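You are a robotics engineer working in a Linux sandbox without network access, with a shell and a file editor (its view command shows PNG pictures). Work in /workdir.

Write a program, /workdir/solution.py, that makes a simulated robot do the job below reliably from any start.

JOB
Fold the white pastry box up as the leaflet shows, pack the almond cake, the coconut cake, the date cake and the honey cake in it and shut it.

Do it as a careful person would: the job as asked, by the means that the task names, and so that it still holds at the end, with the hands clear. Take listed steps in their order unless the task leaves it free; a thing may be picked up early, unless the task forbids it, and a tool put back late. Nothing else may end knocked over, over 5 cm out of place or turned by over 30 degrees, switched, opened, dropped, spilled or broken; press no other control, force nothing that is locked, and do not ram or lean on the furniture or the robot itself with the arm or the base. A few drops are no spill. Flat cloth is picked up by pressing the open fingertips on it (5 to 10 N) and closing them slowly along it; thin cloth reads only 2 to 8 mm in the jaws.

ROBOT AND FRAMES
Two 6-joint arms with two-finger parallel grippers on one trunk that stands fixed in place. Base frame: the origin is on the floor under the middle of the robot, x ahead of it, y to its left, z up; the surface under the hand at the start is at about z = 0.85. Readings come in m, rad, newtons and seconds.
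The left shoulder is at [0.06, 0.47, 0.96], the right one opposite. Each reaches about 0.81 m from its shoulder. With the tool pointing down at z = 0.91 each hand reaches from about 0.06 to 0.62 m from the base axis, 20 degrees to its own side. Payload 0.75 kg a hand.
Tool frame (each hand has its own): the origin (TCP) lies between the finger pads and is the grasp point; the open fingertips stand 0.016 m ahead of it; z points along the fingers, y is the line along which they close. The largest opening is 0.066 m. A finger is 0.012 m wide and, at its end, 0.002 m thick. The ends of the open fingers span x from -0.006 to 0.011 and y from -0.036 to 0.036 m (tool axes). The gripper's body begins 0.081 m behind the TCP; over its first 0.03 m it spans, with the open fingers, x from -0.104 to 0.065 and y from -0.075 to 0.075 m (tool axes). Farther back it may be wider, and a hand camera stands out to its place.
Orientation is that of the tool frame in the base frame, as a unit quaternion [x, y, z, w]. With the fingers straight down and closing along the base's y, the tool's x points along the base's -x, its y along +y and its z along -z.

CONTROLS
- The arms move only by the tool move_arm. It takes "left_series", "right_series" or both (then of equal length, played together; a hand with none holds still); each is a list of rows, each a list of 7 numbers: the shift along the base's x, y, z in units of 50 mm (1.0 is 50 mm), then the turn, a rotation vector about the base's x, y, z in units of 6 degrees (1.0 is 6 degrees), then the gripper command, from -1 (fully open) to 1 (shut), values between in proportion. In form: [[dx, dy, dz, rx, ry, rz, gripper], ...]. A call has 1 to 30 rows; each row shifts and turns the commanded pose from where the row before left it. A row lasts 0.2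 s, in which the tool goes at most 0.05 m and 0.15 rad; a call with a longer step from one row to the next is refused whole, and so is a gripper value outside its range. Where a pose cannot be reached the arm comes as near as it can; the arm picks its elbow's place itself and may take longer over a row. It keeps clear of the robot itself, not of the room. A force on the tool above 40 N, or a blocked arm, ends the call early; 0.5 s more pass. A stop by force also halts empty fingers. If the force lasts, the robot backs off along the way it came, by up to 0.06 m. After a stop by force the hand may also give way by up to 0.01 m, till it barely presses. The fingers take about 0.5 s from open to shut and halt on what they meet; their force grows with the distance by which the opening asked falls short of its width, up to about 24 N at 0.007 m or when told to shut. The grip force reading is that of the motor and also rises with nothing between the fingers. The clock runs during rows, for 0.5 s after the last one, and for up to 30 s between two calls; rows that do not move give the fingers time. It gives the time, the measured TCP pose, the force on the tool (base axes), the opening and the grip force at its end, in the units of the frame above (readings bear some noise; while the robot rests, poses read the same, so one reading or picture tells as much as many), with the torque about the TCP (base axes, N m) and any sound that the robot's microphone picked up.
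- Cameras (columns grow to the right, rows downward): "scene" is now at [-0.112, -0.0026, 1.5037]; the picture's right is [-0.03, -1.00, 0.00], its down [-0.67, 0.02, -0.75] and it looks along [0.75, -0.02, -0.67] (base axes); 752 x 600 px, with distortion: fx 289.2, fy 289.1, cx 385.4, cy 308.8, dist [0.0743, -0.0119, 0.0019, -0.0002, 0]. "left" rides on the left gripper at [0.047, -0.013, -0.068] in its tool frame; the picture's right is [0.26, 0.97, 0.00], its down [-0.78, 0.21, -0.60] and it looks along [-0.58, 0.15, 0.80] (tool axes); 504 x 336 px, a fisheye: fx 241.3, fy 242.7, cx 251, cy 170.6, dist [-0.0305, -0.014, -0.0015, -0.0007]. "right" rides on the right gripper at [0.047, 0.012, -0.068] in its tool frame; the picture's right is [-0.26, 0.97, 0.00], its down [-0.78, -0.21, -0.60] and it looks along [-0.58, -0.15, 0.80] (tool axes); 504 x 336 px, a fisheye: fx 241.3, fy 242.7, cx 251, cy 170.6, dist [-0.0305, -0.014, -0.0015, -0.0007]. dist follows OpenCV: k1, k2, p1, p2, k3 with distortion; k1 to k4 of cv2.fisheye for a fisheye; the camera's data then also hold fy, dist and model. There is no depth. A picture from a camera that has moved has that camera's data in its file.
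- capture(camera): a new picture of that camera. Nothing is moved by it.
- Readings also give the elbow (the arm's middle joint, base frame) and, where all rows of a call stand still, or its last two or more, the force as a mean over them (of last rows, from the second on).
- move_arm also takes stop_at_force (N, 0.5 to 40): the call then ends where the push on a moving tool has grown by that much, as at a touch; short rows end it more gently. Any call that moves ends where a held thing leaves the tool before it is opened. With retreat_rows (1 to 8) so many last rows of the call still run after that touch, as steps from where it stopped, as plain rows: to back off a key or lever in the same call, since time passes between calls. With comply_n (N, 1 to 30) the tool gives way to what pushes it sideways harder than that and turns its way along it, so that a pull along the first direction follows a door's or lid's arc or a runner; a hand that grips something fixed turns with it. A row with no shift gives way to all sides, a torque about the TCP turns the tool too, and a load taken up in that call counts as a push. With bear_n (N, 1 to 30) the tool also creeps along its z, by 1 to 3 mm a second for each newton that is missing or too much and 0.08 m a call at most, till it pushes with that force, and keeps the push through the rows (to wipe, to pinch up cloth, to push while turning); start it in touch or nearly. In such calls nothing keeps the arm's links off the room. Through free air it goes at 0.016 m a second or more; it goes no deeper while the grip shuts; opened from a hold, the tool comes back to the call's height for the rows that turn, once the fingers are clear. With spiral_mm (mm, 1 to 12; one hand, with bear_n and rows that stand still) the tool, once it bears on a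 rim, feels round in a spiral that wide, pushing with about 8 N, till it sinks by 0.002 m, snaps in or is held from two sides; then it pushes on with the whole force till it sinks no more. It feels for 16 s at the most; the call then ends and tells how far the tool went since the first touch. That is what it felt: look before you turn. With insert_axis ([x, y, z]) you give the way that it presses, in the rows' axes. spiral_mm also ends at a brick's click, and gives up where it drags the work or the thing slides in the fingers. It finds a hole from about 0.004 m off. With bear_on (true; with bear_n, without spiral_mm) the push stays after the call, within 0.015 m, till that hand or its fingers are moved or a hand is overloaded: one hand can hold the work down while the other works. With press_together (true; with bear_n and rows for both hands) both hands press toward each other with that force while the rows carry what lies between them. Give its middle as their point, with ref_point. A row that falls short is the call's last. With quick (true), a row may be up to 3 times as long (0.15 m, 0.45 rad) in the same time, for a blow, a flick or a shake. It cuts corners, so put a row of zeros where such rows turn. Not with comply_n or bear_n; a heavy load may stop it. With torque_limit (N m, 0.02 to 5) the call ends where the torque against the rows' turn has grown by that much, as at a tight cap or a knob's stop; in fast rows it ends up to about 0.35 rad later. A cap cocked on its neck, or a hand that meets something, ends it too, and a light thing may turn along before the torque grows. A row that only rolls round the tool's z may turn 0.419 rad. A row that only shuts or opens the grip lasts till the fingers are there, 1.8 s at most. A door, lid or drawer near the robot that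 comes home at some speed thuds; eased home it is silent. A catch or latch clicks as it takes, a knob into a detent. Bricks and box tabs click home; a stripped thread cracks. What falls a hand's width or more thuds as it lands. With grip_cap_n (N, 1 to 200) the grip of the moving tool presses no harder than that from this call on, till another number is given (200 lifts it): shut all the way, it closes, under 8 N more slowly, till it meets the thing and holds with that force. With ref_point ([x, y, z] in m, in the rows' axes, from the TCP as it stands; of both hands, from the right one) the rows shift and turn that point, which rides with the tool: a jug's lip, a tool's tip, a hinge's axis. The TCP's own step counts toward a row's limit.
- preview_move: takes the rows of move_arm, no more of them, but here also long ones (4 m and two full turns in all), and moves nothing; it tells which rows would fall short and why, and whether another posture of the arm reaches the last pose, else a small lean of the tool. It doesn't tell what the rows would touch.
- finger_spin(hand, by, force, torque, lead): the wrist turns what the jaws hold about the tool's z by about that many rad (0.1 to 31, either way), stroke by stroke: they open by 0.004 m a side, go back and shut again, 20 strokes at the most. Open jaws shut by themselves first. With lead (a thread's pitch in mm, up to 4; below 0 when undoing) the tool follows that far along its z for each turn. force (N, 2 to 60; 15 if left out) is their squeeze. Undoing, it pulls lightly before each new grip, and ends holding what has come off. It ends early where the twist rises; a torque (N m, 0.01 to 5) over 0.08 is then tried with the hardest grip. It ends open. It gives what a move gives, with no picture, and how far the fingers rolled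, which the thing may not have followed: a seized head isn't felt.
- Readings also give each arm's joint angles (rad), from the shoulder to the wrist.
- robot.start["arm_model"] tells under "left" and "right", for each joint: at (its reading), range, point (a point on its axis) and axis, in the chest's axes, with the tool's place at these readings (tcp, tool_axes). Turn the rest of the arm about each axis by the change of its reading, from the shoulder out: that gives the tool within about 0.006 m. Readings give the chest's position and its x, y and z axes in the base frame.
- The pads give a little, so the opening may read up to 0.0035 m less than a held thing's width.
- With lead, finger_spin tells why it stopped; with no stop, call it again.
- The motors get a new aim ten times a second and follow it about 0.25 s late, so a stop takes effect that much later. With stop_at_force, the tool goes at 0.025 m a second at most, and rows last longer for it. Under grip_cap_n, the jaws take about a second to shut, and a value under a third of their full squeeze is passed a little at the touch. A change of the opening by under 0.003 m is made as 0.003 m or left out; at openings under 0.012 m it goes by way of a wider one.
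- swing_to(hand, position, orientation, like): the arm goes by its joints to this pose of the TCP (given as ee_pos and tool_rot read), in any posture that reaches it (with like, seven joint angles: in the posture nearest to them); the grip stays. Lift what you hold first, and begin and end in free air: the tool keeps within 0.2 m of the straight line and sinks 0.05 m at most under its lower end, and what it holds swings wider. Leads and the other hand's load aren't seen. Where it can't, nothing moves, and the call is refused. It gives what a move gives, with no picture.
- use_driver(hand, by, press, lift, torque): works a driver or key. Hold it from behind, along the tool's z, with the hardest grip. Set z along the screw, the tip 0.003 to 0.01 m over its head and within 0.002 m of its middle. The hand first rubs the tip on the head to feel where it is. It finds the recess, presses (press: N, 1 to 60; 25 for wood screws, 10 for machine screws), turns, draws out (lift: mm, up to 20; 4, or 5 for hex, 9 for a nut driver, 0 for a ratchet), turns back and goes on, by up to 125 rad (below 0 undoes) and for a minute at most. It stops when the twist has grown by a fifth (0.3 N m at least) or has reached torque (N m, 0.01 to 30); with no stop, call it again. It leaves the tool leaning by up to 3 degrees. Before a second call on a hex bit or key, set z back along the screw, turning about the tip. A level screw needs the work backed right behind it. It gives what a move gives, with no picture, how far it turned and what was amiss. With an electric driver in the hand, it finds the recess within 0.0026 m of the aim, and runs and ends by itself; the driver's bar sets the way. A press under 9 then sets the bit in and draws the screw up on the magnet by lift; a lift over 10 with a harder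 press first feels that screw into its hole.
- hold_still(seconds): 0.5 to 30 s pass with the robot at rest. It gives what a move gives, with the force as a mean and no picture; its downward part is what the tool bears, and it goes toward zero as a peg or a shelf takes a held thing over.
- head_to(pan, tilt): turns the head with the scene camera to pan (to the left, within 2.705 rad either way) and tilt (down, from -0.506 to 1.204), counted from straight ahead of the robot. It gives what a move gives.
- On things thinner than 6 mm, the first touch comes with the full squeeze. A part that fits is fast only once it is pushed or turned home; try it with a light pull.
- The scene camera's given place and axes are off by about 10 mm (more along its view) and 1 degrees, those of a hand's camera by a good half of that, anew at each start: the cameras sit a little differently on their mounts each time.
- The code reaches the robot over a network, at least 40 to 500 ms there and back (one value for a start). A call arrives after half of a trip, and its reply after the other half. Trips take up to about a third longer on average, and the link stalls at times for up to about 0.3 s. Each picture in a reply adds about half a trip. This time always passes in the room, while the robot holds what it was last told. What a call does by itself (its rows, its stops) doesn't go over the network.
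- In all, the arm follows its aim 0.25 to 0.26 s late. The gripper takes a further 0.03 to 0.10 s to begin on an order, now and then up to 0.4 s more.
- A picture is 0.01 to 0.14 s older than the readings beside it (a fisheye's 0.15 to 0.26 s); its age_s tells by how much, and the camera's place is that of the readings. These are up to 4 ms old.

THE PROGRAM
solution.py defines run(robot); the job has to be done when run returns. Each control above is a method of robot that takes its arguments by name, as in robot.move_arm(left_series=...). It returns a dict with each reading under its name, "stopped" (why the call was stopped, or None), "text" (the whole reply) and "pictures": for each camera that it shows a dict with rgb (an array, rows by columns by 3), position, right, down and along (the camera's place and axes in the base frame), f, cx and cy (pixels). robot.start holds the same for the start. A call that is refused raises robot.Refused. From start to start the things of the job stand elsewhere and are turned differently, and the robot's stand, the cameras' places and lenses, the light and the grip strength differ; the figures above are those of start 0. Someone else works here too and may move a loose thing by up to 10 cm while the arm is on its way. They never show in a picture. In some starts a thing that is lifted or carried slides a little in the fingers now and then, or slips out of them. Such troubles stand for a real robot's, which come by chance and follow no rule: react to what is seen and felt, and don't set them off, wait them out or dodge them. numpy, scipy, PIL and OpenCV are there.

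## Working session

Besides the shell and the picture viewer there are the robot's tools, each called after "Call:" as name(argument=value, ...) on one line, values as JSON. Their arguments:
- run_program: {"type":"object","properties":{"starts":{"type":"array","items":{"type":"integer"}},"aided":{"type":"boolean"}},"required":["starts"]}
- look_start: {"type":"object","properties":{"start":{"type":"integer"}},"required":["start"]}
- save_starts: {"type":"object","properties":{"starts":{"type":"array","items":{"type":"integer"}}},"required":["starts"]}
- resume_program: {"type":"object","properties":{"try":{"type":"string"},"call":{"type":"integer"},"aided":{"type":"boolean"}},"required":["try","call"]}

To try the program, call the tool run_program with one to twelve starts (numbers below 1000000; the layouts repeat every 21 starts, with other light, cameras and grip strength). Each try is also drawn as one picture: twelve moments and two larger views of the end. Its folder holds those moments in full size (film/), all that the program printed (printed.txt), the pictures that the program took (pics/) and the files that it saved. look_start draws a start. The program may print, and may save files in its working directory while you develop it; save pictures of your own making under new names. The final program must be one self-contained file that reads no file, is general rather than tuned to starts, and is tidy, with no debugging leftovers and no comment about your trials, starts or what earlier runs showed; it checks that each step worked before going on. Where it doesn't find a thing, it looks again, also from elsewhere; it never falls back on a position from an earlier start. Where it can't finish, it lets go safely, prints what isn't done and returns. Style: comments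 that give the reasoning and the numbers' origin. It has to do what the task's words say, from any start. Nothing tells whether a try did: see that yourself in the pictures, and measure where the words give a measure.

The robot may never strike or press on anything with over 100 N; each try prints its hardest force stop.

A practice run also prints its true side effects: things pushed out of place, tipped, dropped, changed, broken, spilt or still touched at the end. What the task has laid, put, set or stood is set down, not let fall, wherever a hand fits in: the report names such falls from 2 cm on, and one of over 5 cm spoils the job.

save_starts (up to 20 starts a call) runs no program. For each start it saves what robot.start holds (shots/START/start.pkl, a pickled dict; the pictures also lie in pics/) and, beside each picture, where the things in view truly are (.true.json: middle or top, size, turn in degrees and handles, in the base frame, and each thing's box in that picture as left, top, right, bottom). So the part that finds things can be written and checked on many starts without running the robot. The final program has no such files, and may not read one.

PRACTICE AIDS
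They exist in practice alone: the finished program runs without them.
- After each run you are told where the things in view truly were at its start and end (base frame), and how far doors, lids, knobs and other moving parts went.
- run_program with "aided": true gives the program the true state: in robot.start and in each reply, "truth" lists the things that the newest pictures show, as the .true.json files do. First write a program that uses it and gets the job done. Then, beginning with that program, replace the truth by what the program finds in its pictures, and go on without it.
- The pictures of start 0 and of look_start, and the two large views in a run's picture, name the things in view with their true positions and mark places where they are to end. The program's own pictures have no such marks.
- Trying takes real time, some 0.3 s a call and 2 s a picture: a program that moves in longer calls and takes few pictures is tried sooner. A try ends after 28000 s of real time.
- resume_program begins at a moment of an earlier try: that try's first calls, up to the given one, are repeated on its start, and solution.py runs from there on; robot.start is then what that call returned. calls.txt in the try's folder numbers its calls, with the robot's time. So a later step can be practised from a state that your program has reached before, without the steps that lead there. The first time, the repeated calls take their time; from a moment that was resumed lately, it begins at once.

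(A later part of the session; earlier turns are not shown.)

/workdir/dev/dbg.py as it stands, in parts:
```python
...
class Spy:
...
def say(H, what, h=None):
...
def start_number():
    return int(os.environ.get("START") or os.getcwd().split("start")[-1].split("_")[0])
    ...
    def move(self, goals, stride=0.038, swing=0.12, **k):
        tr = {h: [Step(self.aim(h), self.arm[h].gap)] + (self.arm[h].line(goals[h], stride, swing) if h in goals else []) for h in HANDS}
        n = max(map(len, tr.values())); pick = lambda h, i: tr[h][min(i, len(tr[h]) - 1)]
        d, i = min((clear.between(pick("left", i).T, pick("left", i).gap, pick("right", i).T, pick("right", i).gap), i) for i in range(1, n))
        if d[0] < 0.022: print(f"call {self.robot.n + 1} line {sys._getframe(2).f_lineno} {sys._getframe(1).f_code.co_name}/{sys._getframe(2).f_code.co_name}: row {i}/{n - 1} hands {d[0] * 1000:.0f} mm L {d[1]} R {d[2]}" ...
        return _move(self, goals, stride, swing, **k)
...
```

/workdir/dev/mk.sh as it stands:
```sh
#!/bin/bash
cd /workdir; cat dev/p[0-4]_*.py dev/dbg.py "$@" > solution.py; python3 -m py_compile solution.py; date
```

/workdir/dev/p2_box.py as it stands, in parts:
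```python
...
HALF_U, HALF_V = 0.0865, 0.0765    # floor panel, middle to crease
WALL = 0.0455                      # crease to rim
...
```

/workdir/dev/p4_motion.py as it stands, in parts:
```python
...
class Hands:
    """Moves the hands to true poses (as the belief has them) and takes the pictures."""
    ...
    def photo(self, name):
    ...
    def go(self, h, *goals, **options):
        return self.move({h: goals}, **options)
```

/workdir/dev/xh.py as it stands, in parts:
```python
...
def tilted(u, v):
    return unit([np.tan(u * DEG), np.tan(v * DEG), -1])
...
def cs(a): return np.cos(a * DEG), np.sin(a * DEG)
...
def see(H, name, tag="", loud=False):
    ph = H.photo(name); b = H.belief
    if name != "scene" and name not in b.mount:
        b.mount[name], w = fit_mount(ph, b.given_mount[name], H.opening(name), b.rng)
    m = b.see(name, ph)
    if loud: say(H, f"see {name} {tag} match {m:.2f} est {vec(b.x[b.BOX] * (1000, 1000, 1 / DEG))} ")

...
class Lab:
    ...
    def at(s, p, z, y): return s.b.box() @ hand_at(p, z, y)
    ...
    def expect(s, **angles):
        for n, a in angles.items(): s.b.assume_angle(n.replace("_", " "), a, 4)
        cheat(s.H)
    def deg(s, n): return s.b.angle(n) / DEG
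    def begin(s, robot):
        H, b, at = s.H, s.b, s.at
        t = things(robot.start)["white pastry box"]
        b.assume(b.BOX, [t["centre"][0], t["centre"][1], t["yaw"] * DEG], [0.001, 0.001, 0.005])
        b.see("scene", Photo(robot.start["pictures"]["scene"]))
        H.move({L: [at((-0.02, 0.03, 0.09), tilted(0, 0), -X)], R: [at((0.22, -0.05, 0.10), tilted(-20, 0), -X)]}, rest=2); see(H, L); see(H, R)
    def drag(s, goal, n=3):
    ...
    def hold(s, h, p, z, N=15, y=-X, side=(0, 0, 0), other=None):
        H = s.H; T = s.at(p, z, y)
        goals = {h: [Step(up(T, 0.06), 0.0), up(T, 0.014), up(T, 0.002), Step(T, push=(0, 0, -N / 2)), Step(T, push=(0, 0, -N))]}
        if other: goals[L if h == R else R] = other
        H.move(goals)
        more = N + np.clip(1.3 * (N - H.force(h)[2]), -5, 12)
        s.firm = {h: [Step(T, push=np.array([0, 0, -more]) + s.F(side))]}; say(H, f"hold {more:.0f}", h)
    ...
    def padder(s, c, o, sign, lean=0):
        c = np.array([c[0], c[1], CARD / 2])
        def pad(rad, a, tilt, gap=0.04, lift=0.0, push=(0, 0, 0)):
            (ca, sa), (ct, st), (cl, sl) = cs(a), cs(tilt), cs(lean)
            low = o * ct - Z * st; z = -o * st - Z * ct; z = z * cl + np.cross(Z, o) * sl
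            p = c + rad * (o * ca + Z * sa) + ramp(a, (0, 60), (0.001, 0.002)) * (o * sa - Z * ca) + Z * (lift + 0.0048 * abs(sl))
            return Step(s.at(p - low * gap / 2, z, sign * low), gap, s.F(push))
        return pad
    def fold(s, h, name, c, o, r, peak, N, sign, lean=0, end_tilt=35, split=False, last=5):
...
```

View /workdir/v/a.png

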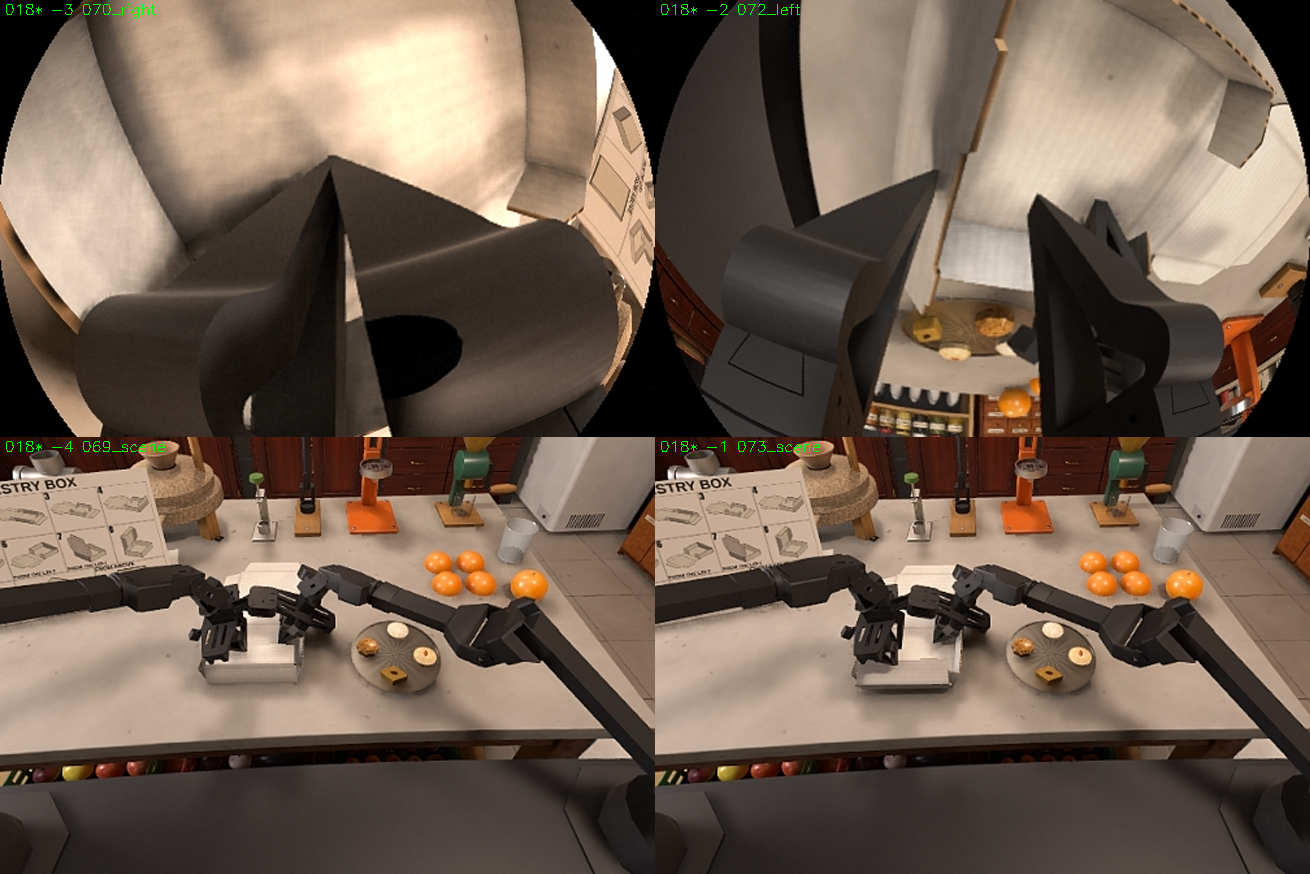

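```bash
cd /workdir; cat > dev/x11.py <<'E'

def work(robot):
    H = Hands(robot); variant = start_number() // 21
    s = Lab(H); s.begin(robot); b, at = s.b, s.at
    s.drag((0.385, 0.125), 1)
    H.move({L: [at((-0.13, -0.02, 0.04), tilted(10, 0), -X)], R: [at((0.08, 0, 0.06), tilted(-30, 0), -X)]}, rest=2); see(H, L); see(H, R)
    s.hold(R, (0.025, 0.0, 0.004), tilted(-30, 5), 26, side=(-5, 0, 0))
    for k in range(2):
        s.fold(L, "left side", (-HALF_U, 0), -X, WALL, 130, 18 + 3 * k, 1); s.expect(left_side=73)
        if s.deg("left side") > 20: break
    else: return
    pad = s.padder((-HALF_U, 0), -X, 1)
    def step(a, N, tilt=20):
        ca, sa = cs(a)
        return pad(0.035, a, tilt, 0.02, push=N * (Z * ca + X * sa))
    H.go(L, pad(0.06, 55, 35, 0.028), pad(0.036, 55, 35, 0.028), pad(0.035, 80, 35, 0.028), pad(0.035, 105, 35, 0.025), step(125, 4), step(136, 5), free=False); say(H, "136", L)
    for a, N in ((145, 6), (153, 8), (161, 10), (168, 12), (172, 16)):
        if H.go(L, step(a, N), free=False): break
        say(H, f"{a}", L)
        if a == 161: H.photo("scene")
    H.go(L, step(150, 0), step(125, 0), pad(0.04, 100, 35, 0.028), pad(0.07, 80, 35, 0.028), free=False, rest=2); say(H, "rest"); H.photo(L)
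E
dev/mk.sh dev/xh.py dev/x11.py; START=0 python3 dev/fake.py 0 2>&1 | tail
```

```text
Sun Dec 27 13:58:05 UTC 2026
call 14 line 1000 go/work: row 1/1 hands 21 mm L bar R bar
call 15 line 1000 go/work: row 1/1 hands 17 mm L bar R bar
call 18 line 1000 go/work: row 1/1 hands 15 mm L bar R bar
call 19 line 1000 go/work: row 1/1 hands 14 mm L bar R bar
end: call 21 time 28
```

Call:
run_program(starts=[0], aided=true)

```text
start 0: the program ran to its end; ended at 31 s after 21 calls; force stops 0; side effects: cake box is still touched; picture: runs/019_start0/film.png
truly, at the start (base frame, m): white pastry box middle [0.41, 0.189, 0.851], turned -94.0 degrees; almond cake middle [0.371, -0.217, 0.864], turned -14.0 degrees; white pastry box inside top [0.412, 0.189, 0.853], turned -94.0 degrees; coconut cake middle [0.443, -0.173, 0.864], turned -104.0 degrees; date cake middle [0.327, -0.145, 0.863], turned -104.0 degrees; honey cake middle [0.399, -0.101, 0.863], turned -14.0 degrees; white pastry box right front ear middle [0.301, 0.088, 0.851], turned to -0.0 degrees (shut 90.0, open 0.0); cake salver middle [0.385, -0.159, 0.853], turned -59.0 degrees; white pastry box wall top middle [0.285, 0.198, 0.851], turned to -0.0 degrees (shut 90.0, open 0.0); white pastry box inner wall middle [0.26, 0.2, 0.851], turned to -0.0 degrees (shut 90.0, open 0.0); white pastry box front wall middle [0.311, 0.196, 0.851], turned to -0.0 degrees (shut 90.0, open 0.0); white pastry box right side middle [0.402, 0.08, 0.851], turned to 0.0 degrees (shut 90.0, open 0.0); white pastry box left front ear middle [0.316, 0.305, 0.851], turned to -0.0 degrees (shut 90.0, open 0.0); white pastry box right back ear middle [0.5, 0.073, 0.851], turned to 0.0 degrees (shut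 90.0, open 0.0); white pastry box left side middle [0.418, 0.298, 0.851], turned to 0.0 degrees (shut 90.0, open 0.0); white pastry box back wall middle [0.509, 0.182, 0.851], turned to -0.0 degrees (shut 90.0, open 0.0)
truly, at the end (base frame, m): white pastry box middle [0.391, 0.126, 0.851], turned -95.0 degrees; almond cake middle [0.371, -0.217, 0.864], turned -14.0 degrees; white pastry box inside top [0.392, 0.126, 0.853], turned -95.0 degrees; coconut cake middle [0.443, -0.173, 0.864], turned -104.0 degrees; date cake middle [0.327, -0.145, 0.863], turned -104.0 degrees; honey cake middle [0.399, -0.101, 0.863], turned -14.0 degrees; white pastry box left side middle [0.399, 0.213, 0.874], turned to 88.4 degrees (shut 90.0, open 0.0); white pastry box right side middle [0.381, 0.017, 0.852], turned to 0.3 degrees (shut 90.0, open 0.0); white pastry box front wall middle [0.292, 0.135, 0.852], turned to 0.1 degrees (shut 90.0, open 0.0); white pastry box back wall middle [0.49, 0.117, 0.851], turned to 0.1 degrees (shut 90.0, open 0.0); white pastry box left back ear middle [0.493, 0.219, 0.873], turned to -35.5 degrees (shut 90.0, open 0.0); white pastry box left front ear middle [0.304, 0.238, 0.874], turned to -35.5 degrees (shut 90.0, open 0.0); white pastry box right back ear middle [0.479, 0.009, 0.852], turned to 0.3 degrees (shut 90.0, open 0.0); white pastry box right front ear middle [0.279, 0.027, 0.852], turned to 0.3 degrees (shut 90.0, open 0.0); white pastry box wall top middle [0.266, 0.137, 0.852], turned to -0.0 degrees (shut 90.0, open 0.0); white pastry box inner wall middle [0.241, 0.14, 0.852], turned to -0.0 degrees (shut 90.0, open 0.0)
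truly, parts that move: white pastry box right front ear turns from 90 (shut) to 0 (open) degrees: -0 at the start, -0 to 0.3 on the way, 0.3 at the end; white pastry box wall top turns from 90 (shut) to 0 (open) degrees: -0 at the start, -0 to -0 on the way, -0 at the end; white pastry box inner wall turns from 90 (shut) to 0 (open) degrees: -0 at the start, -0 to -0 on the way, -0 at the end; white pastry box front wall turns from 90 (shut) to 0 (open) degrees: -0 at the start, -0 to 0.2 on the way, 0.1 at the end; white pastry box right side turns from 90 (shut) to 0 (open) degrees: 0 at the start, 0 to 0.3 on the way, 0.3 at the end; white pastry box left front ear turns from 90 (shut) to 0 (open) degrees: -0 at the start, -74.5 to 0.3 on the way, -35.5 at the end; white pastry box right back ear turns from 90 (shut) to 0 (open) degrees: 0 at the start, 0 to 0.3 on the way, 0.3 at the end; white pastry box left side turns from 90 (shut) to 0 (open) degrees: 0 at the start, 0 to 159.9 on the way, 88.4 at the end
```

```bash
cd /workdir; cut -c1-250 runs/019*/out.txt
```

```text
[4 t=7] dragged box 391,128,-95  
[8 t=13] hold 35 tip 27.2,-1.3,1.0 off 2.2,-1.3,-3.0 F -9,5,19 op 0.0 gf 19.0 box 391,128,-95  
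[10 t=19] left side peak tip -55.9,-1.0,36.3 off -0.9,-1.0,-0.1 F -6,-2,2 op 28.7 gf 1.7 box 391,126,-95 ls=123 
[11 t=20] rest box 391,126,-95 ls=61 
[12 t=22] 136 tip -55.9,1.4,31.0 off -2.5,1.4,0.5 F -6,-4,2 op 20.5 gf 0.9 box 391,126,-95 ls=130 
[13 t=23] 145 tip -53.1,1.3,29.0 off -3.5,1.3,2.5 F -7,-3,5 op 20.5 gf 1.8 box 391,126,-95 ls=135 
[14 t=24] 153 tip -51.4,1.0,27.0 off -4.5,1.0,4.5 F -9,-4,11 op 20.2 gf 1.2 box 391,126,-95 lbe=-9 lfe=-9 ls=140 
[15 t=25] 161 tip -49.6,1.4,24.5 off -4.9,1.4,6.4 F -7,-2,16 op 20.2 gf 1.2 box 391,126,-95 lbe=-21 lfe=-21 ls=145 
[18 t=28] 168 tip -47.2,1.3,20.5 off -3.9,1.3,6.4 F -5,-3,17 op 19.5 gf 0.0 box 391,126,-95 lbe=-50 lfe=-50 ls=153 
[19 t=29] 172 tip -45.8,1.4,17.1 off -3.1,1.4,5.4 F -4,-1,17 op 19.1 gf 0.1 box 391,126,-95 lbe=-74 lfe=-74 ls=160 
[20 t=31] rest box 391,126,-95 lbe=-36 lfe=-36 ls=88 
```

```bash
cd /workdir; ls; ls dev; wc -l dev/*.py; cat dev/p1_geom.py dev/p2_box.py
```

```text
__pycache__
dev
pics
runs
shots
solution.py
start0
v
cam.py
clear.py
dbg.py
errfit.py
fake.py
fr.py
fr2.py
fr3.py
fr4.py
leaf.py
lib.py
mk.sh
p1_geom.py
p2_box.py
p3_belief.py
p4_motion.py
pics.py
rect.py
rect2.py
t1.py
t2.py
t3.py
t4.py
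t5.py
t6.py
t7.py
t8.py
t9.py
tips.py
x1.py
x10.py
x11.py
x2.py
x3.py
x4.py
x5.py
x6.py
x7.py
x8.py
x9.py
xh.py
    33 dev/cam.py
    23 dev/clear.py
    74 dev/dbg.py
    30 dev/errfit.py
    57 dev/fake.py
    23 dev/fr.py
    28 dev/fr2.py
    50 dev/fr3.py
    26 dev/fr4.py
    11 dev/leaf.py
    21 dev/lib.py
   171 dev/p1_geom.py
   245 dev/p2_box.py
   151 dev/p3_belief.py
   158 dev/p4_motion.py
    17 dev/pics.py
    13 dev/rect.py
    54 dev/rect2.py
    33 dev/t1.py
    14 dev/t2.py
    57 dev/t3.py
    18 dev/t4.py
    10 dev/t5.py
     9 dev/t6.py
    15 dev/t7.py
    16 dev/t8.py
    18 dev/t9.py
    21 dev/tips.py
    77 dev/x1.py
    14 dev/x10.py
    21 dev/x11.py
    36 dev/x2.py
    93 dev/x3.py
    77 dev/x4.py
    80 dev/x5.py
    72 dev/x6.py
    27 dev/x7.py
    15 dev/x8.py
   121 dev/x9.py
   183 dev/xh.py
  2212 total
import numpy as np
import cv2
from scipy.ndimage import gaussian_filter1d, map_coordinates
from scipy.spatial.transform import Rotation

DEG = np.pi / 180
X, Y, Z = np.eye(3)
HANDS = ("left", "right")
TABLE = 0.85


# ---------------------------------------------------------------- rigid motions

def unit(v):
    v = np.asarray(v, float)
    return v / np.linalg.norm(v, axis=-1, keepdims=True)


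def turn(rotvec):
    return cv2.Rodrigues(np.asarray(rotvec, float))[0]


def rotvec(R):
    return Rotation.from_matrix(R).as_rotvec()


def pose(R=np.eye(3), p=(0, 0, 0)):
    T = np.eye(4)
    T[:3, :3], T[:3, 3] = R, p
    return T


def inverse(T):
    return pose(T[:3, :3].T, -T[:3, :3].T @ T[:3, 3])


def apply(T, points):
    return np.asarray(points, float) @ T[:3, :3].T + T[:3, 3]


def about(point, axis, angle):
    R = turn(np.asarray(axis, float) * angle)
    return pose(R, point - R @ point)


def nudge(six):
    return pose(turn(six[3:6]), six[:3])


def blend(A, B, t):
    R = turn(t * rotvec(B[:3, :3] @ A[:3, :3].T)) @ A[:3, :3]
    return pose(R, (1 - t) * A[:3, 3] + t * B[:3, 3])


def wrap(a):
    return (a + np.pi) % (2 * np.pi) - np.pi


# ---------------------------------------------------------------- the arm's joints

# Measured over free moves, to 1 mm at the tool: each joint's lag from friction, and its sag for
# the level reach of upper arm (per m), forearm (per m) and hand (per unit of its axis).
FRICTION = np.array([0.33, 0.49, 0.47, 0.16, 0.12, 0.29]) * DEG
SAG = np.array([[0, 0, 0], [2.7, 2.1, 0.26], [0, 1.8, 0], [0, 0, 0.53], [0, 0, 0.42], [0, 0, 0]]) * DEG
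STIFFNESS = np.array([80, 400, 350, 80, 80, 15.0])    # N m per rad, roughly


class Chain:
    """The six joints of one arm, from robot.start["arm_model"] (its third entry is a dummy)."""

    def __init__(self, model, chest):
        real = [0, 1, 3, 4, 5, 6]
        self.at = np.array(model["at"])[real]
        self.range = np.array(model["range"])[real]
        self.point = np.array(model["point"])[real] + chest
        self.axis = unit(np.array(model["axis"])[real])
        axes = Rotation.from_matrix(np.array(model["tool_axes"]).T).as_matrix()
        self.tool = pose(axes, np.array(model["tcp"]) + chest)
        self.zero = self.links(np.zeros(6))

    def links(self, q):
        """The tool's pose, and a point on each joint's axis and that axis."""
        T, points, axes = np.eye(4), [], []
        for point, axis, angle in zip(self.point, self.axis, q - self.at):
            points.append(apply(T, point))
            axes.append(T[:3, :3] @ axis)
            T = T @ about(point, axis, angle)
        return T @ self.tool, np.array(points), np.array(axes)

    def forward(self, q):
        """The tool's pose, and its shift and turn for each joint's radian."""
        T, points, axes = self.links(q)
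        return T, np.vstack([np.cross(axes, T[:3, 3] - points).T, axes.T])

    def sag(self, q):
        """By how much each joint hangs behind its command under the arm's weight."""
        T, points, axes = self.links(q)
        levers = np.array([points[2] - points[1], points[4] - points[2], T[:3, 2]])
        return (SAG * np.cross(axes[:, None], levers)[..., 2]).sum(1)

    def solve(self, T, q):
        """Joint angles near q for the pose T, and the distance that is left (m)."""
        for _ in range(40):
            now, J = self.forward(q)
            miss = np.r_[T[:3, 3] - now[:3, 3], 0.2 * rotvec(T[:3, :3] @ now[:3, :3].T)]
            if np.linalg.norm(miss) < 2e-5:
                break
            J[3:] *= 0.2
            step = np.linalg.solve(J.T @ J + 1e-5 * np.eye(6), J.T @ miss)
            q = np.clip(q + step * min(1, 0.4 / np.abs(step).max()), *self.range.T)
        return q, np.linalg.norm(miss)

    def postures(self, T):
        """The joint angles for a pose with the wrist bent down and up; none beyond the arm's reach."""
        rest, points, axes = self.zero
        side, shoulder = axes[0, 2], points[1]
        R = T[:3, :3] @ rest[:3, :3].T
        x, y, z = T[:3, 3] - R @ (rest[:3, 3] - points[4]) - shoulder
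        upper, fore = points[2] - shoulder, points[4] - points[2]
        a, b, c = np.linalg.norm(upper), np.linalg.norm(fore), np.linalg.norm([x, y, z])
        if not 0.1 < c < a + b:
            return []
        rise = np.arctan2(np.hypot(x, y), z)
        lean = rise - np.arccos((a * a + c * c - b * b) / (2 * a * c)) - np.arctan2(upper[0], upper[2])
        pitch = rise + np.arccos((b * b + c * c - a * a) / (2 * b * c)) - np.arctan2(fore[0], fore[2])
        heading = np.arctan2(y, x)
        W = turn(-pitch * Y) @ turn(-heading * Z) @ R
        return [np.array([side * heading, lean, pitch - lean, side * np.arctan2(s * W[1, 2], s * W[0, 2]),
                          s * np.arccos(np.clip(W[2, 2], -1, 1)), side * np.arctan2(s * W[2, 1], -s * W[2, 0])])
                for s in (1, -1)]


# ---------------------------------------------------------------- cameras

def given_pose(pic):
    R = Rotation.from_matrix(np.array([pic["right"], pic["down"], pic["along"]]).T).as_matrix()
    return pose(R, pic["position"])


def project(pic, camera, points):
    """Pixels of base-frame points, for a camera that stands at the pose `camera`."""
    x, y, z = apply(inverse(camera), np.atleast_2d(points)).T
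    k = pic["dist"]
    if pic["model"] == "fisheye":
        r = np.hypot(x, y) + 1e-12
        a = np.minimum(np.arctan2(r, z), 1.6)
        scale = a * (1 + k[0] * a**2 + k[1] * a**4 + k[2] * a**6 + k[3] * a**8) / r
        x, y = x * scale, y * scale
    else:
        x, y = x / np.maximum(z, 1e-3), y / np.maximum(z, 1e-3)
        r2 = x * x + y * y
        capped = np.minimum(r2, 4.0)
        scale = 1 + k[0] * capped + k[1] * capped**2 + k[4] * capped**3
        x, y = (x * scale + 2 * k[2] * x * y + k[3] * (r2 + 2 * x * x),
                y * scale + k[2] * (r2 + 2 * y * y) + 2 * k[3] * x * y)
    return np.c_[pic["f"] * x + pic["cx"], pic["fy"] * y + pic["cy"]]


def rays(pic, camera, pixels):
    K = np.array([[pic["f"], 0, pic["cx"]], [0, pic["fy"], pic["cy"]], [0, 0, 1.0]])
    undo = cv2.fisheye.undistortPoints if pic["model"] == "fisheye" else cv2.undistortPoints
    flat = undo(np.asarray(pixels, float).reshape(-1, 1, 2), K, np.array(pic["dist"], float))[:, 0]
    return unit(np.c_[flat, np.ones(len(flat))] @ camera[:3, :3].T)


def plan_view(pic, camera, frame, us, vs, image=None):
    """The picture as it lies on the x-y plane of `frame`: columns at us, rows at vs."""
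    u, v = np.meshgrid(us, vs)
    px = project(pic, camera, apply(frame, np.c_[u.ravel(), v.ravel(), np.zeros(u.size)]))
    px = px.astype(np.float32).reshape(u.shape + (2,))
    return cv2.remap(pic["rgb"] if image is None else image, px[..., 0], px[..., 1], cv2.INTER_LINEAR)


# ---------------------------------------------------------------- the box
# Box frame: origin on the table under the middle of the floor panel, u to the right,
# v toward the lid, w up. All sizes were measured on the flat blank.

CARD = 0.0028                      # thickness; the creases lie in the middle of it
HALF_U, HALF_V = 0.0865, 0.0765    # floor panel, middle to crease
WALL = 0.0455                      # crease to rim
EAR_V = 0.0731                     # the ears' creases
LID_U, LID_V, TUCK_V = 0.0826, 0.1222, 0.265
ROLL_V = (-0.1214, -0.1283)        # the two creases of the front wall's top


def mirrored(half):
    return half + [(-u, v) for u, v in half[::-1]]


def build_panels():
    """name: (parent, a point on the crease, the axis that folds it up, convex outline)."""
    rim = HALF_U + WALL
    panels = {
        "floor": (None, (0, 0), X, mirrored([(HALF_U, -HALF_V), (HALF_U, HALF_V)])),
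        "front": ("floor", (0, -HALF_V), -X, mirrored([(HALF_U, ROLL_V[0]), (HALF_U, -HALF_V)])),
        "top": ("front", (0, ROLL_V[0]), -X, mirrored([(0.0835, ROLL_V[1]), (0.0835, ROLL_V[0])])),
        "inner": ("top", (0, ROLL_V[1]), -X, mirrored([(0.0815, -0.172), (0.0835, ROLL_V[1])])),
        "back": ("floor", (0, HALF_V), X, mirrored([(HALF_U, HALF_V), (HALF_U, LID_V)])),
        "lid": ("back", (0, LID_V), X, mirrored([(LID_U, LID_V), (LID_U, TUCK_V)])),
        "tuck": ("lid", (0, TUCK_V), X, mirrored([(0.0765, TUCK_V), (0.0655, 0.302)])),
    }
    halves = {
        "side": ("floor", (HALF_U, 0), -Y,
                 [(HALF_U, -EAR_V), (rim, -EAR_V), (rim, EAR_V), (HALF_U, EAR_V)]),
        "front ear": ("side", (0.11, -EAR_V), -X,
                      [(0.0895, -0.1324), (0.12, -0.1324), (0.1304, -0.112), (0.1304, -EAR_V),
                       (0.0895, -EAR_V)]),
        "back ear": ("side", (0.11, EAR_V), X,
                     [(0.0895, EAR_V), (0.1304, EAR_V), (0.1304, 0.105), (0.12, 0.1256),
                      (0.0895, 0.1256)]),
        "wing": ("lid", (LID_U, 0.19), -Y,
                 [(LID_U, 0.128), (0.093, 0.132), (0.103, 0.141), (0.112, 0.154), (0.12, 0.17),
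                  (0.12, 0.244), (LID_U, 0.2575)]),
    }
    for which, s in (("left", -1), ("right", 1)):
        for name, (parent, (u, v), axis, outline) in halves.items():
            parent = f"{which} side" if parent == "side" else parent
            panels[f"{which} {name}"] = (parent, (s * u, v), axis * (1, s, 1),
                                         [(s * a, b) for a, b in outline[::s]])
    return panels


PANELS = build_panels()
NAMES = list(PANELS)
FLAPS = NAMES[1:]
OUTLINES = [np.array(PANELS[name][3]) for name in NAMES]
CUT, CREASE = 0, 1


def panel_poses(angles):
    """For each panel, the map from its place in the flat blank (w = 0 mid-card) to the box frame."""
    poses = {"floor": pose(p=(0, 0, CARD / 2))}
    for name, angle in zip(FLAPS, angles):
        parent, point, axis, _ = PANELS[name]
        poses[name] = poses[parent] @ about(np.r_[point, 0.0], axis, angle)
    return poses


def depth_inside(outline, points):
    """How far flat points lie inside a counter-clockwise convex outline."""
    along = unit(np.roll(outline, -1, 0) - outline)
    inward = np.c_[-along[:, 1], along[:, 0]]
    return (points @ inward.T - (outline * inward).sum(1)).min(-1)


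def build_marks(step=0.005):
    """Points on the cut edges and creases: panel, kind, place, and the way out of the panel."""
    marks = []
    for k, name in enumerate(NAMES):
        lines = list(zip(OUTLINES[k], np.roll(OUTLINES[k], -1, 0)))
        if name == "floor":    # the two slots for the tabs, drawn clockwise as they are holes
            for u0, u1 in ((0.029, 0.066), (-0.066, -0.029)):
                slot = np.array([(u0, -0.0725), (u0, -0.068), (u1, -0.068), (u1, -0.0725)])
                lines += zip(slot, np.roll(slot, -1, 0))
        for a, b in lines:
            n = max(1, int(np.linalg.norm(b - a) / step))
            out = unit([b[1] - a[1], a[0] - b[0]])
            for point in a + np.outer((np.arange(n) + 0.5) / n, b - a):
                if name == "inner" and out[1] < -0.9 and 0.031 < abs(point[0]) < 0.064:
                    point = point + 0.003 * out    # the tabs
                beyond = [NAMES[j] for j, o in enumerate(OUTLINES)
                          if j != k and depth_inside(o, point + 0.001 * out) > 0]
                if not beyond:
                    marks.append((k, CUT, *point, *out))
                elif beyond[0] == PANELS[name][0]:
                    marks.append((k, CREASE, *point, *out))
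    marks = np.array(marks)
    zero = np.zeros(len(marks))
    return marks[:, 0].astype(int), marks[:, 1].astype(int), np.c_[marks[:, 2:4], zero], np.c_[marks[:, 4:6], zero]


MARK_PANEL, MARK_KIND, MARK_PLACE, MARK_OUT = build_marks()


def lineage(name):
    return [] if name == "floor" else [name] + lineage(PANELS[name][0])


CARRIES = np.array([[flap in lineage(name) for flap in FLAPS] for name in NAMES])


def hidden(poses, eye, points, own):
    """Which box-frame points have another panel between them and the eye."""
    covered = np.zeros(len(points), bool)
    for k, name in enumerate(NAMES):
        back = inverse(poses[name])
        e, p = apply(back, eye), apply(back, points)
        crossing = (e[2] * p[:, 2] < 0) & (np.abs(p[:, 2]) > 0.4 * CARD) & (own != k)
        if crossing.any():
            t = e[2] / (e[2] - p[crossing, 2])
            through = e[:2] + t[:, None] * (p[crossing, :2] - e[:2])
            covered[crossing] |= depth_inside(OUTLINES[k], through) > -0.001
    return covered


class Photo:
    """One picture, with what is needed to look for the box's edges in it."""

    def __init__(self, pic):
        self.pic = pic
        self.grey = pic["rgb"].astype(np.float32).mean(2)
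        # The robot is black and a fisheye's corners are too: no card is to be found there.
        dark = cv2.GaussianBlur(self.grey, (0, 0), 1.2) < 0.36 * np.percentile(self.grey, 92)
        dark = cv2.morphologyEx(dark.astype(np.uint8), cv2.MORPH_OPEN, np.ones((5, 5), np.uint8))
        dark[[0, -1]] = dark[:, [0, -1]] = 1
        self.blind = cv2.dilate(dark, np.ones((7, 7), np.uint8)).astype(np.float32)

    def sample(self, image, px):
        px = px.astype(np.float32)
        return cv2.remap(image, px[..., 0], px[..., 1], cv2.INTER_LINEAR, borderMode=cv2.BORDER_REPLICATE)

    def marks(self, camera, angles):
        """The marks in sight of a camera (box frame): indices, pixels, normals, and the pixels'
        motion along the normals for a small move of the box and for each flap's angle."""
        poses = panel_poses(angles)
        T = np.array([poses[name] for name in NAMES])[MARK_PANEL]
        eye, face = camera[:3, 3], T[:, :3, 2]
        points = np.einsum("nij,nj->ni", T[:, :3, :3], MARK_PLACE) + T[:, :3, 3]
        out = np.einsum("nij,nj->ni", T[:, :3, :3], MARK_OUT)
        facing = (unit(eye - points) * face).sum(1)
        points = points + np.sign(facing)[:, None] * face * CARD / 2
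        px = project(self.pic, camera, points)
        keep = (self.sample(self.blind, px[None])[0] < 0.5) & (np.abs(facing) > 0.12)
        keep &= (points - eye) @ camera[:3, 2] > 0.01
        keep[keep] = ~hidden(poses, eye, points[keep], MARK_PANEL[keep])
        index = np.flatnonzero(keep)
        points, px, out, face = points[index], px[index], out[index], face[index]
        slope = np.stack([project(self.pic, camera, points + 1e-4 * e) - px for e in (X, Y, Z)], -1) / 1e-4
        along = unit(np.einsum("nij,nj->ni", slope, np.cross(face, out)))
        normal = np.c_[-along[:, 1], along[:, 0]]
        normal *= np.sign(np.einsum("ni,nij,nj->n", normal, slope, out))[:, None]
        g = np.einsum("ni,nij->nj", normal, slope)
        J = [g, np.cross(points, g)]
        for j, name in enumerate(FLAPS):
            parent, point, axis, _ = PANELS[name]
            swing = np.cross(poses[parent][:3, :3] @ axis, points - apply(poses[parent], np.r_[point, 0]))
            J.append(((swing * g).sum(1) * CARRIES[MARK_PANEL[index], j])[:, None])
        return index, px, normal, np.hstack(J)

    def candidates(self, index, px, normal, angles, reach):
        """For each mark the four best edges of its kind along its normal: offsets and merits."""
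        s = np.arange(-reach - 3, reach + 3.01, 0.5)
        line = px[:, None] + s[:, None] * normal[:, None]
        along = np.c_[normal[:, 1], -normal[:, 0]][:, None]
        profile = np.mean([self.sample(self.grey, line + k * along) for k in (-2, -1, 0, 1, 2)], 0)
        fall = -gaussian_filter1d(profile, 1.8, order=1, mode="nearest") * 5
        furrow = gaussian_filter1d(profile, 3.6, order=2, mode="nearest") * 45
        bent = np.abs(np.r_[0, angles][MARK_PANEL[index]]) > 15 * DEG
        crease = (MARK_KIND[index] == CREASE)[:, None]
        # A cut edge mostly falls from white card to a darker ground; a flat crease is a
        # dark furrow, a bent one a step either way.
        merit = np.where(crease, np.where(bent[:, None], 0.5 * np.abs(fall), furrow),
                         np.maximum(fall, -0.25 * fall))
        offset, strength = peaks(merit * (self.sample(self.blind, line) < 0.5), s)
        return offset, strength**2 / (strength**2 + 25)

    def fit(self, camera, angles, prior, rng):
        """Match the model to the picture. `prior` is the covariance of (box move, flap angles).
        Gives that change, the information about it, and the share of marks that found an edge."""
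        root = np.linalg.cholesky(prior + 1e-12 * np.eye(len(prior)))
        z, spread = np.zeros(len(prior)), 1.0
        for stage in range(5):
            y = root @ z
            index, px, normal, J = self.marks(inverse(nudge(y)) @ camera, angles + y[6:])
            if len(index) < 25:
                return None
            A = J @ root
            sigma = np.percentile(np.linalg.norm(A, axis=1), 85) * spread
            reach = int(np.clip(3 * sigma, 4, 45))
            offset, merit = self.candidates(index, px, normal, angles + y[6:], reach)
            step = np.zeros(len(z))
            if reach > 4:
                step = search(A, offset, merit, z, spread, sigma, reach, rng)
            for width in (2.0, 1.5, 1.0, 1.0):
                miss = offset - (A @ step)[:, None]
                match = merit * np.exp(-0.5 * (miss / width) ** 2)
                weight = match / (match.sum(1, keepdims=True) + 0.1)
                # Neighbouring marks err together, so each counts as good to 2 px only.
                w = weight.sum(1) / 2.0**2
                step = step + np.linalg.solve(A.T @ (w[:, None] * A) + np.eye(len(z)),
                                              A.T @ (weight * miss).sum(1) / 2.0**2 - z - step)
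            z = z + step
            spread *= 0.35
            if stage and reach <= 4:
                break
        return root @ z, J.T @ (w[:, None] * J), index, match.max(1)


def peaks(profiles, s):
    """Places and heights of the four highest peaks in each row, sampled at the offsets s."""
    inner = profiles[:, 1:-1]
    heights = np.where((inner > profiles[:, :-2]) & (inner >= profiles[:, 2:]), np.maximum(inner, 0), 0)
    heights[:, :4] = heights[:, -4:] = 0
    best = np.argsort(-heights, axis=1)[:, :4]
    rows = np.arange(len(profiles))[:, None]
    a, b, c = (profiles[rows, best + k] for k in range(3))
    places = s[best + 1] + 0.25 * (a - c) / np.minimum(a - 2 * b + c, -1e-6)
    return np.where(heights[rows, best] > 0, places, 0), heights[rows, best]


def search(A, offset, merit, z, spread, sigma, reach, rng):
    """Cross-entropy search for the step that lays most marks on edges, from blurred to sharp."""
    grid = np.arange(-reach - 1, reach + 1.01, 0.5)
    rows = np.arange(len(A)) * len(grid)
    mean, root = np.zeros(len(z)), spread * np.eye(len(z))
    for width in np.geomspace(max(0.45 * min(sigma, 15), 1.5), 1.3, 6):
        table = (merit[..., None] * np.exp(-0.5 * ((grid - offset[..., None]) / width) ** 2)).max(1)
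        table[:, [0, -1]] = 0
        steps = mean + rng.standard_normal((700, len(z))) @ root.T
        steps[0] = mean
        cells = np.clip(np.rint((steps @ A.T - grid[0]) * 2), 0, len(grid) - 1).astype(int)
        score = table.ravel()[cells + rows].sum(1) - 0.7 * ((z + steps) ** 2).sum(1)
        elite = steps[np.argsort(-score)[:40]]
        mean = elite.mean(0)
        root = np.linalg.cholesky(np.cov(elite.T) + 0.08 * root @ root.T)
    return mean
```

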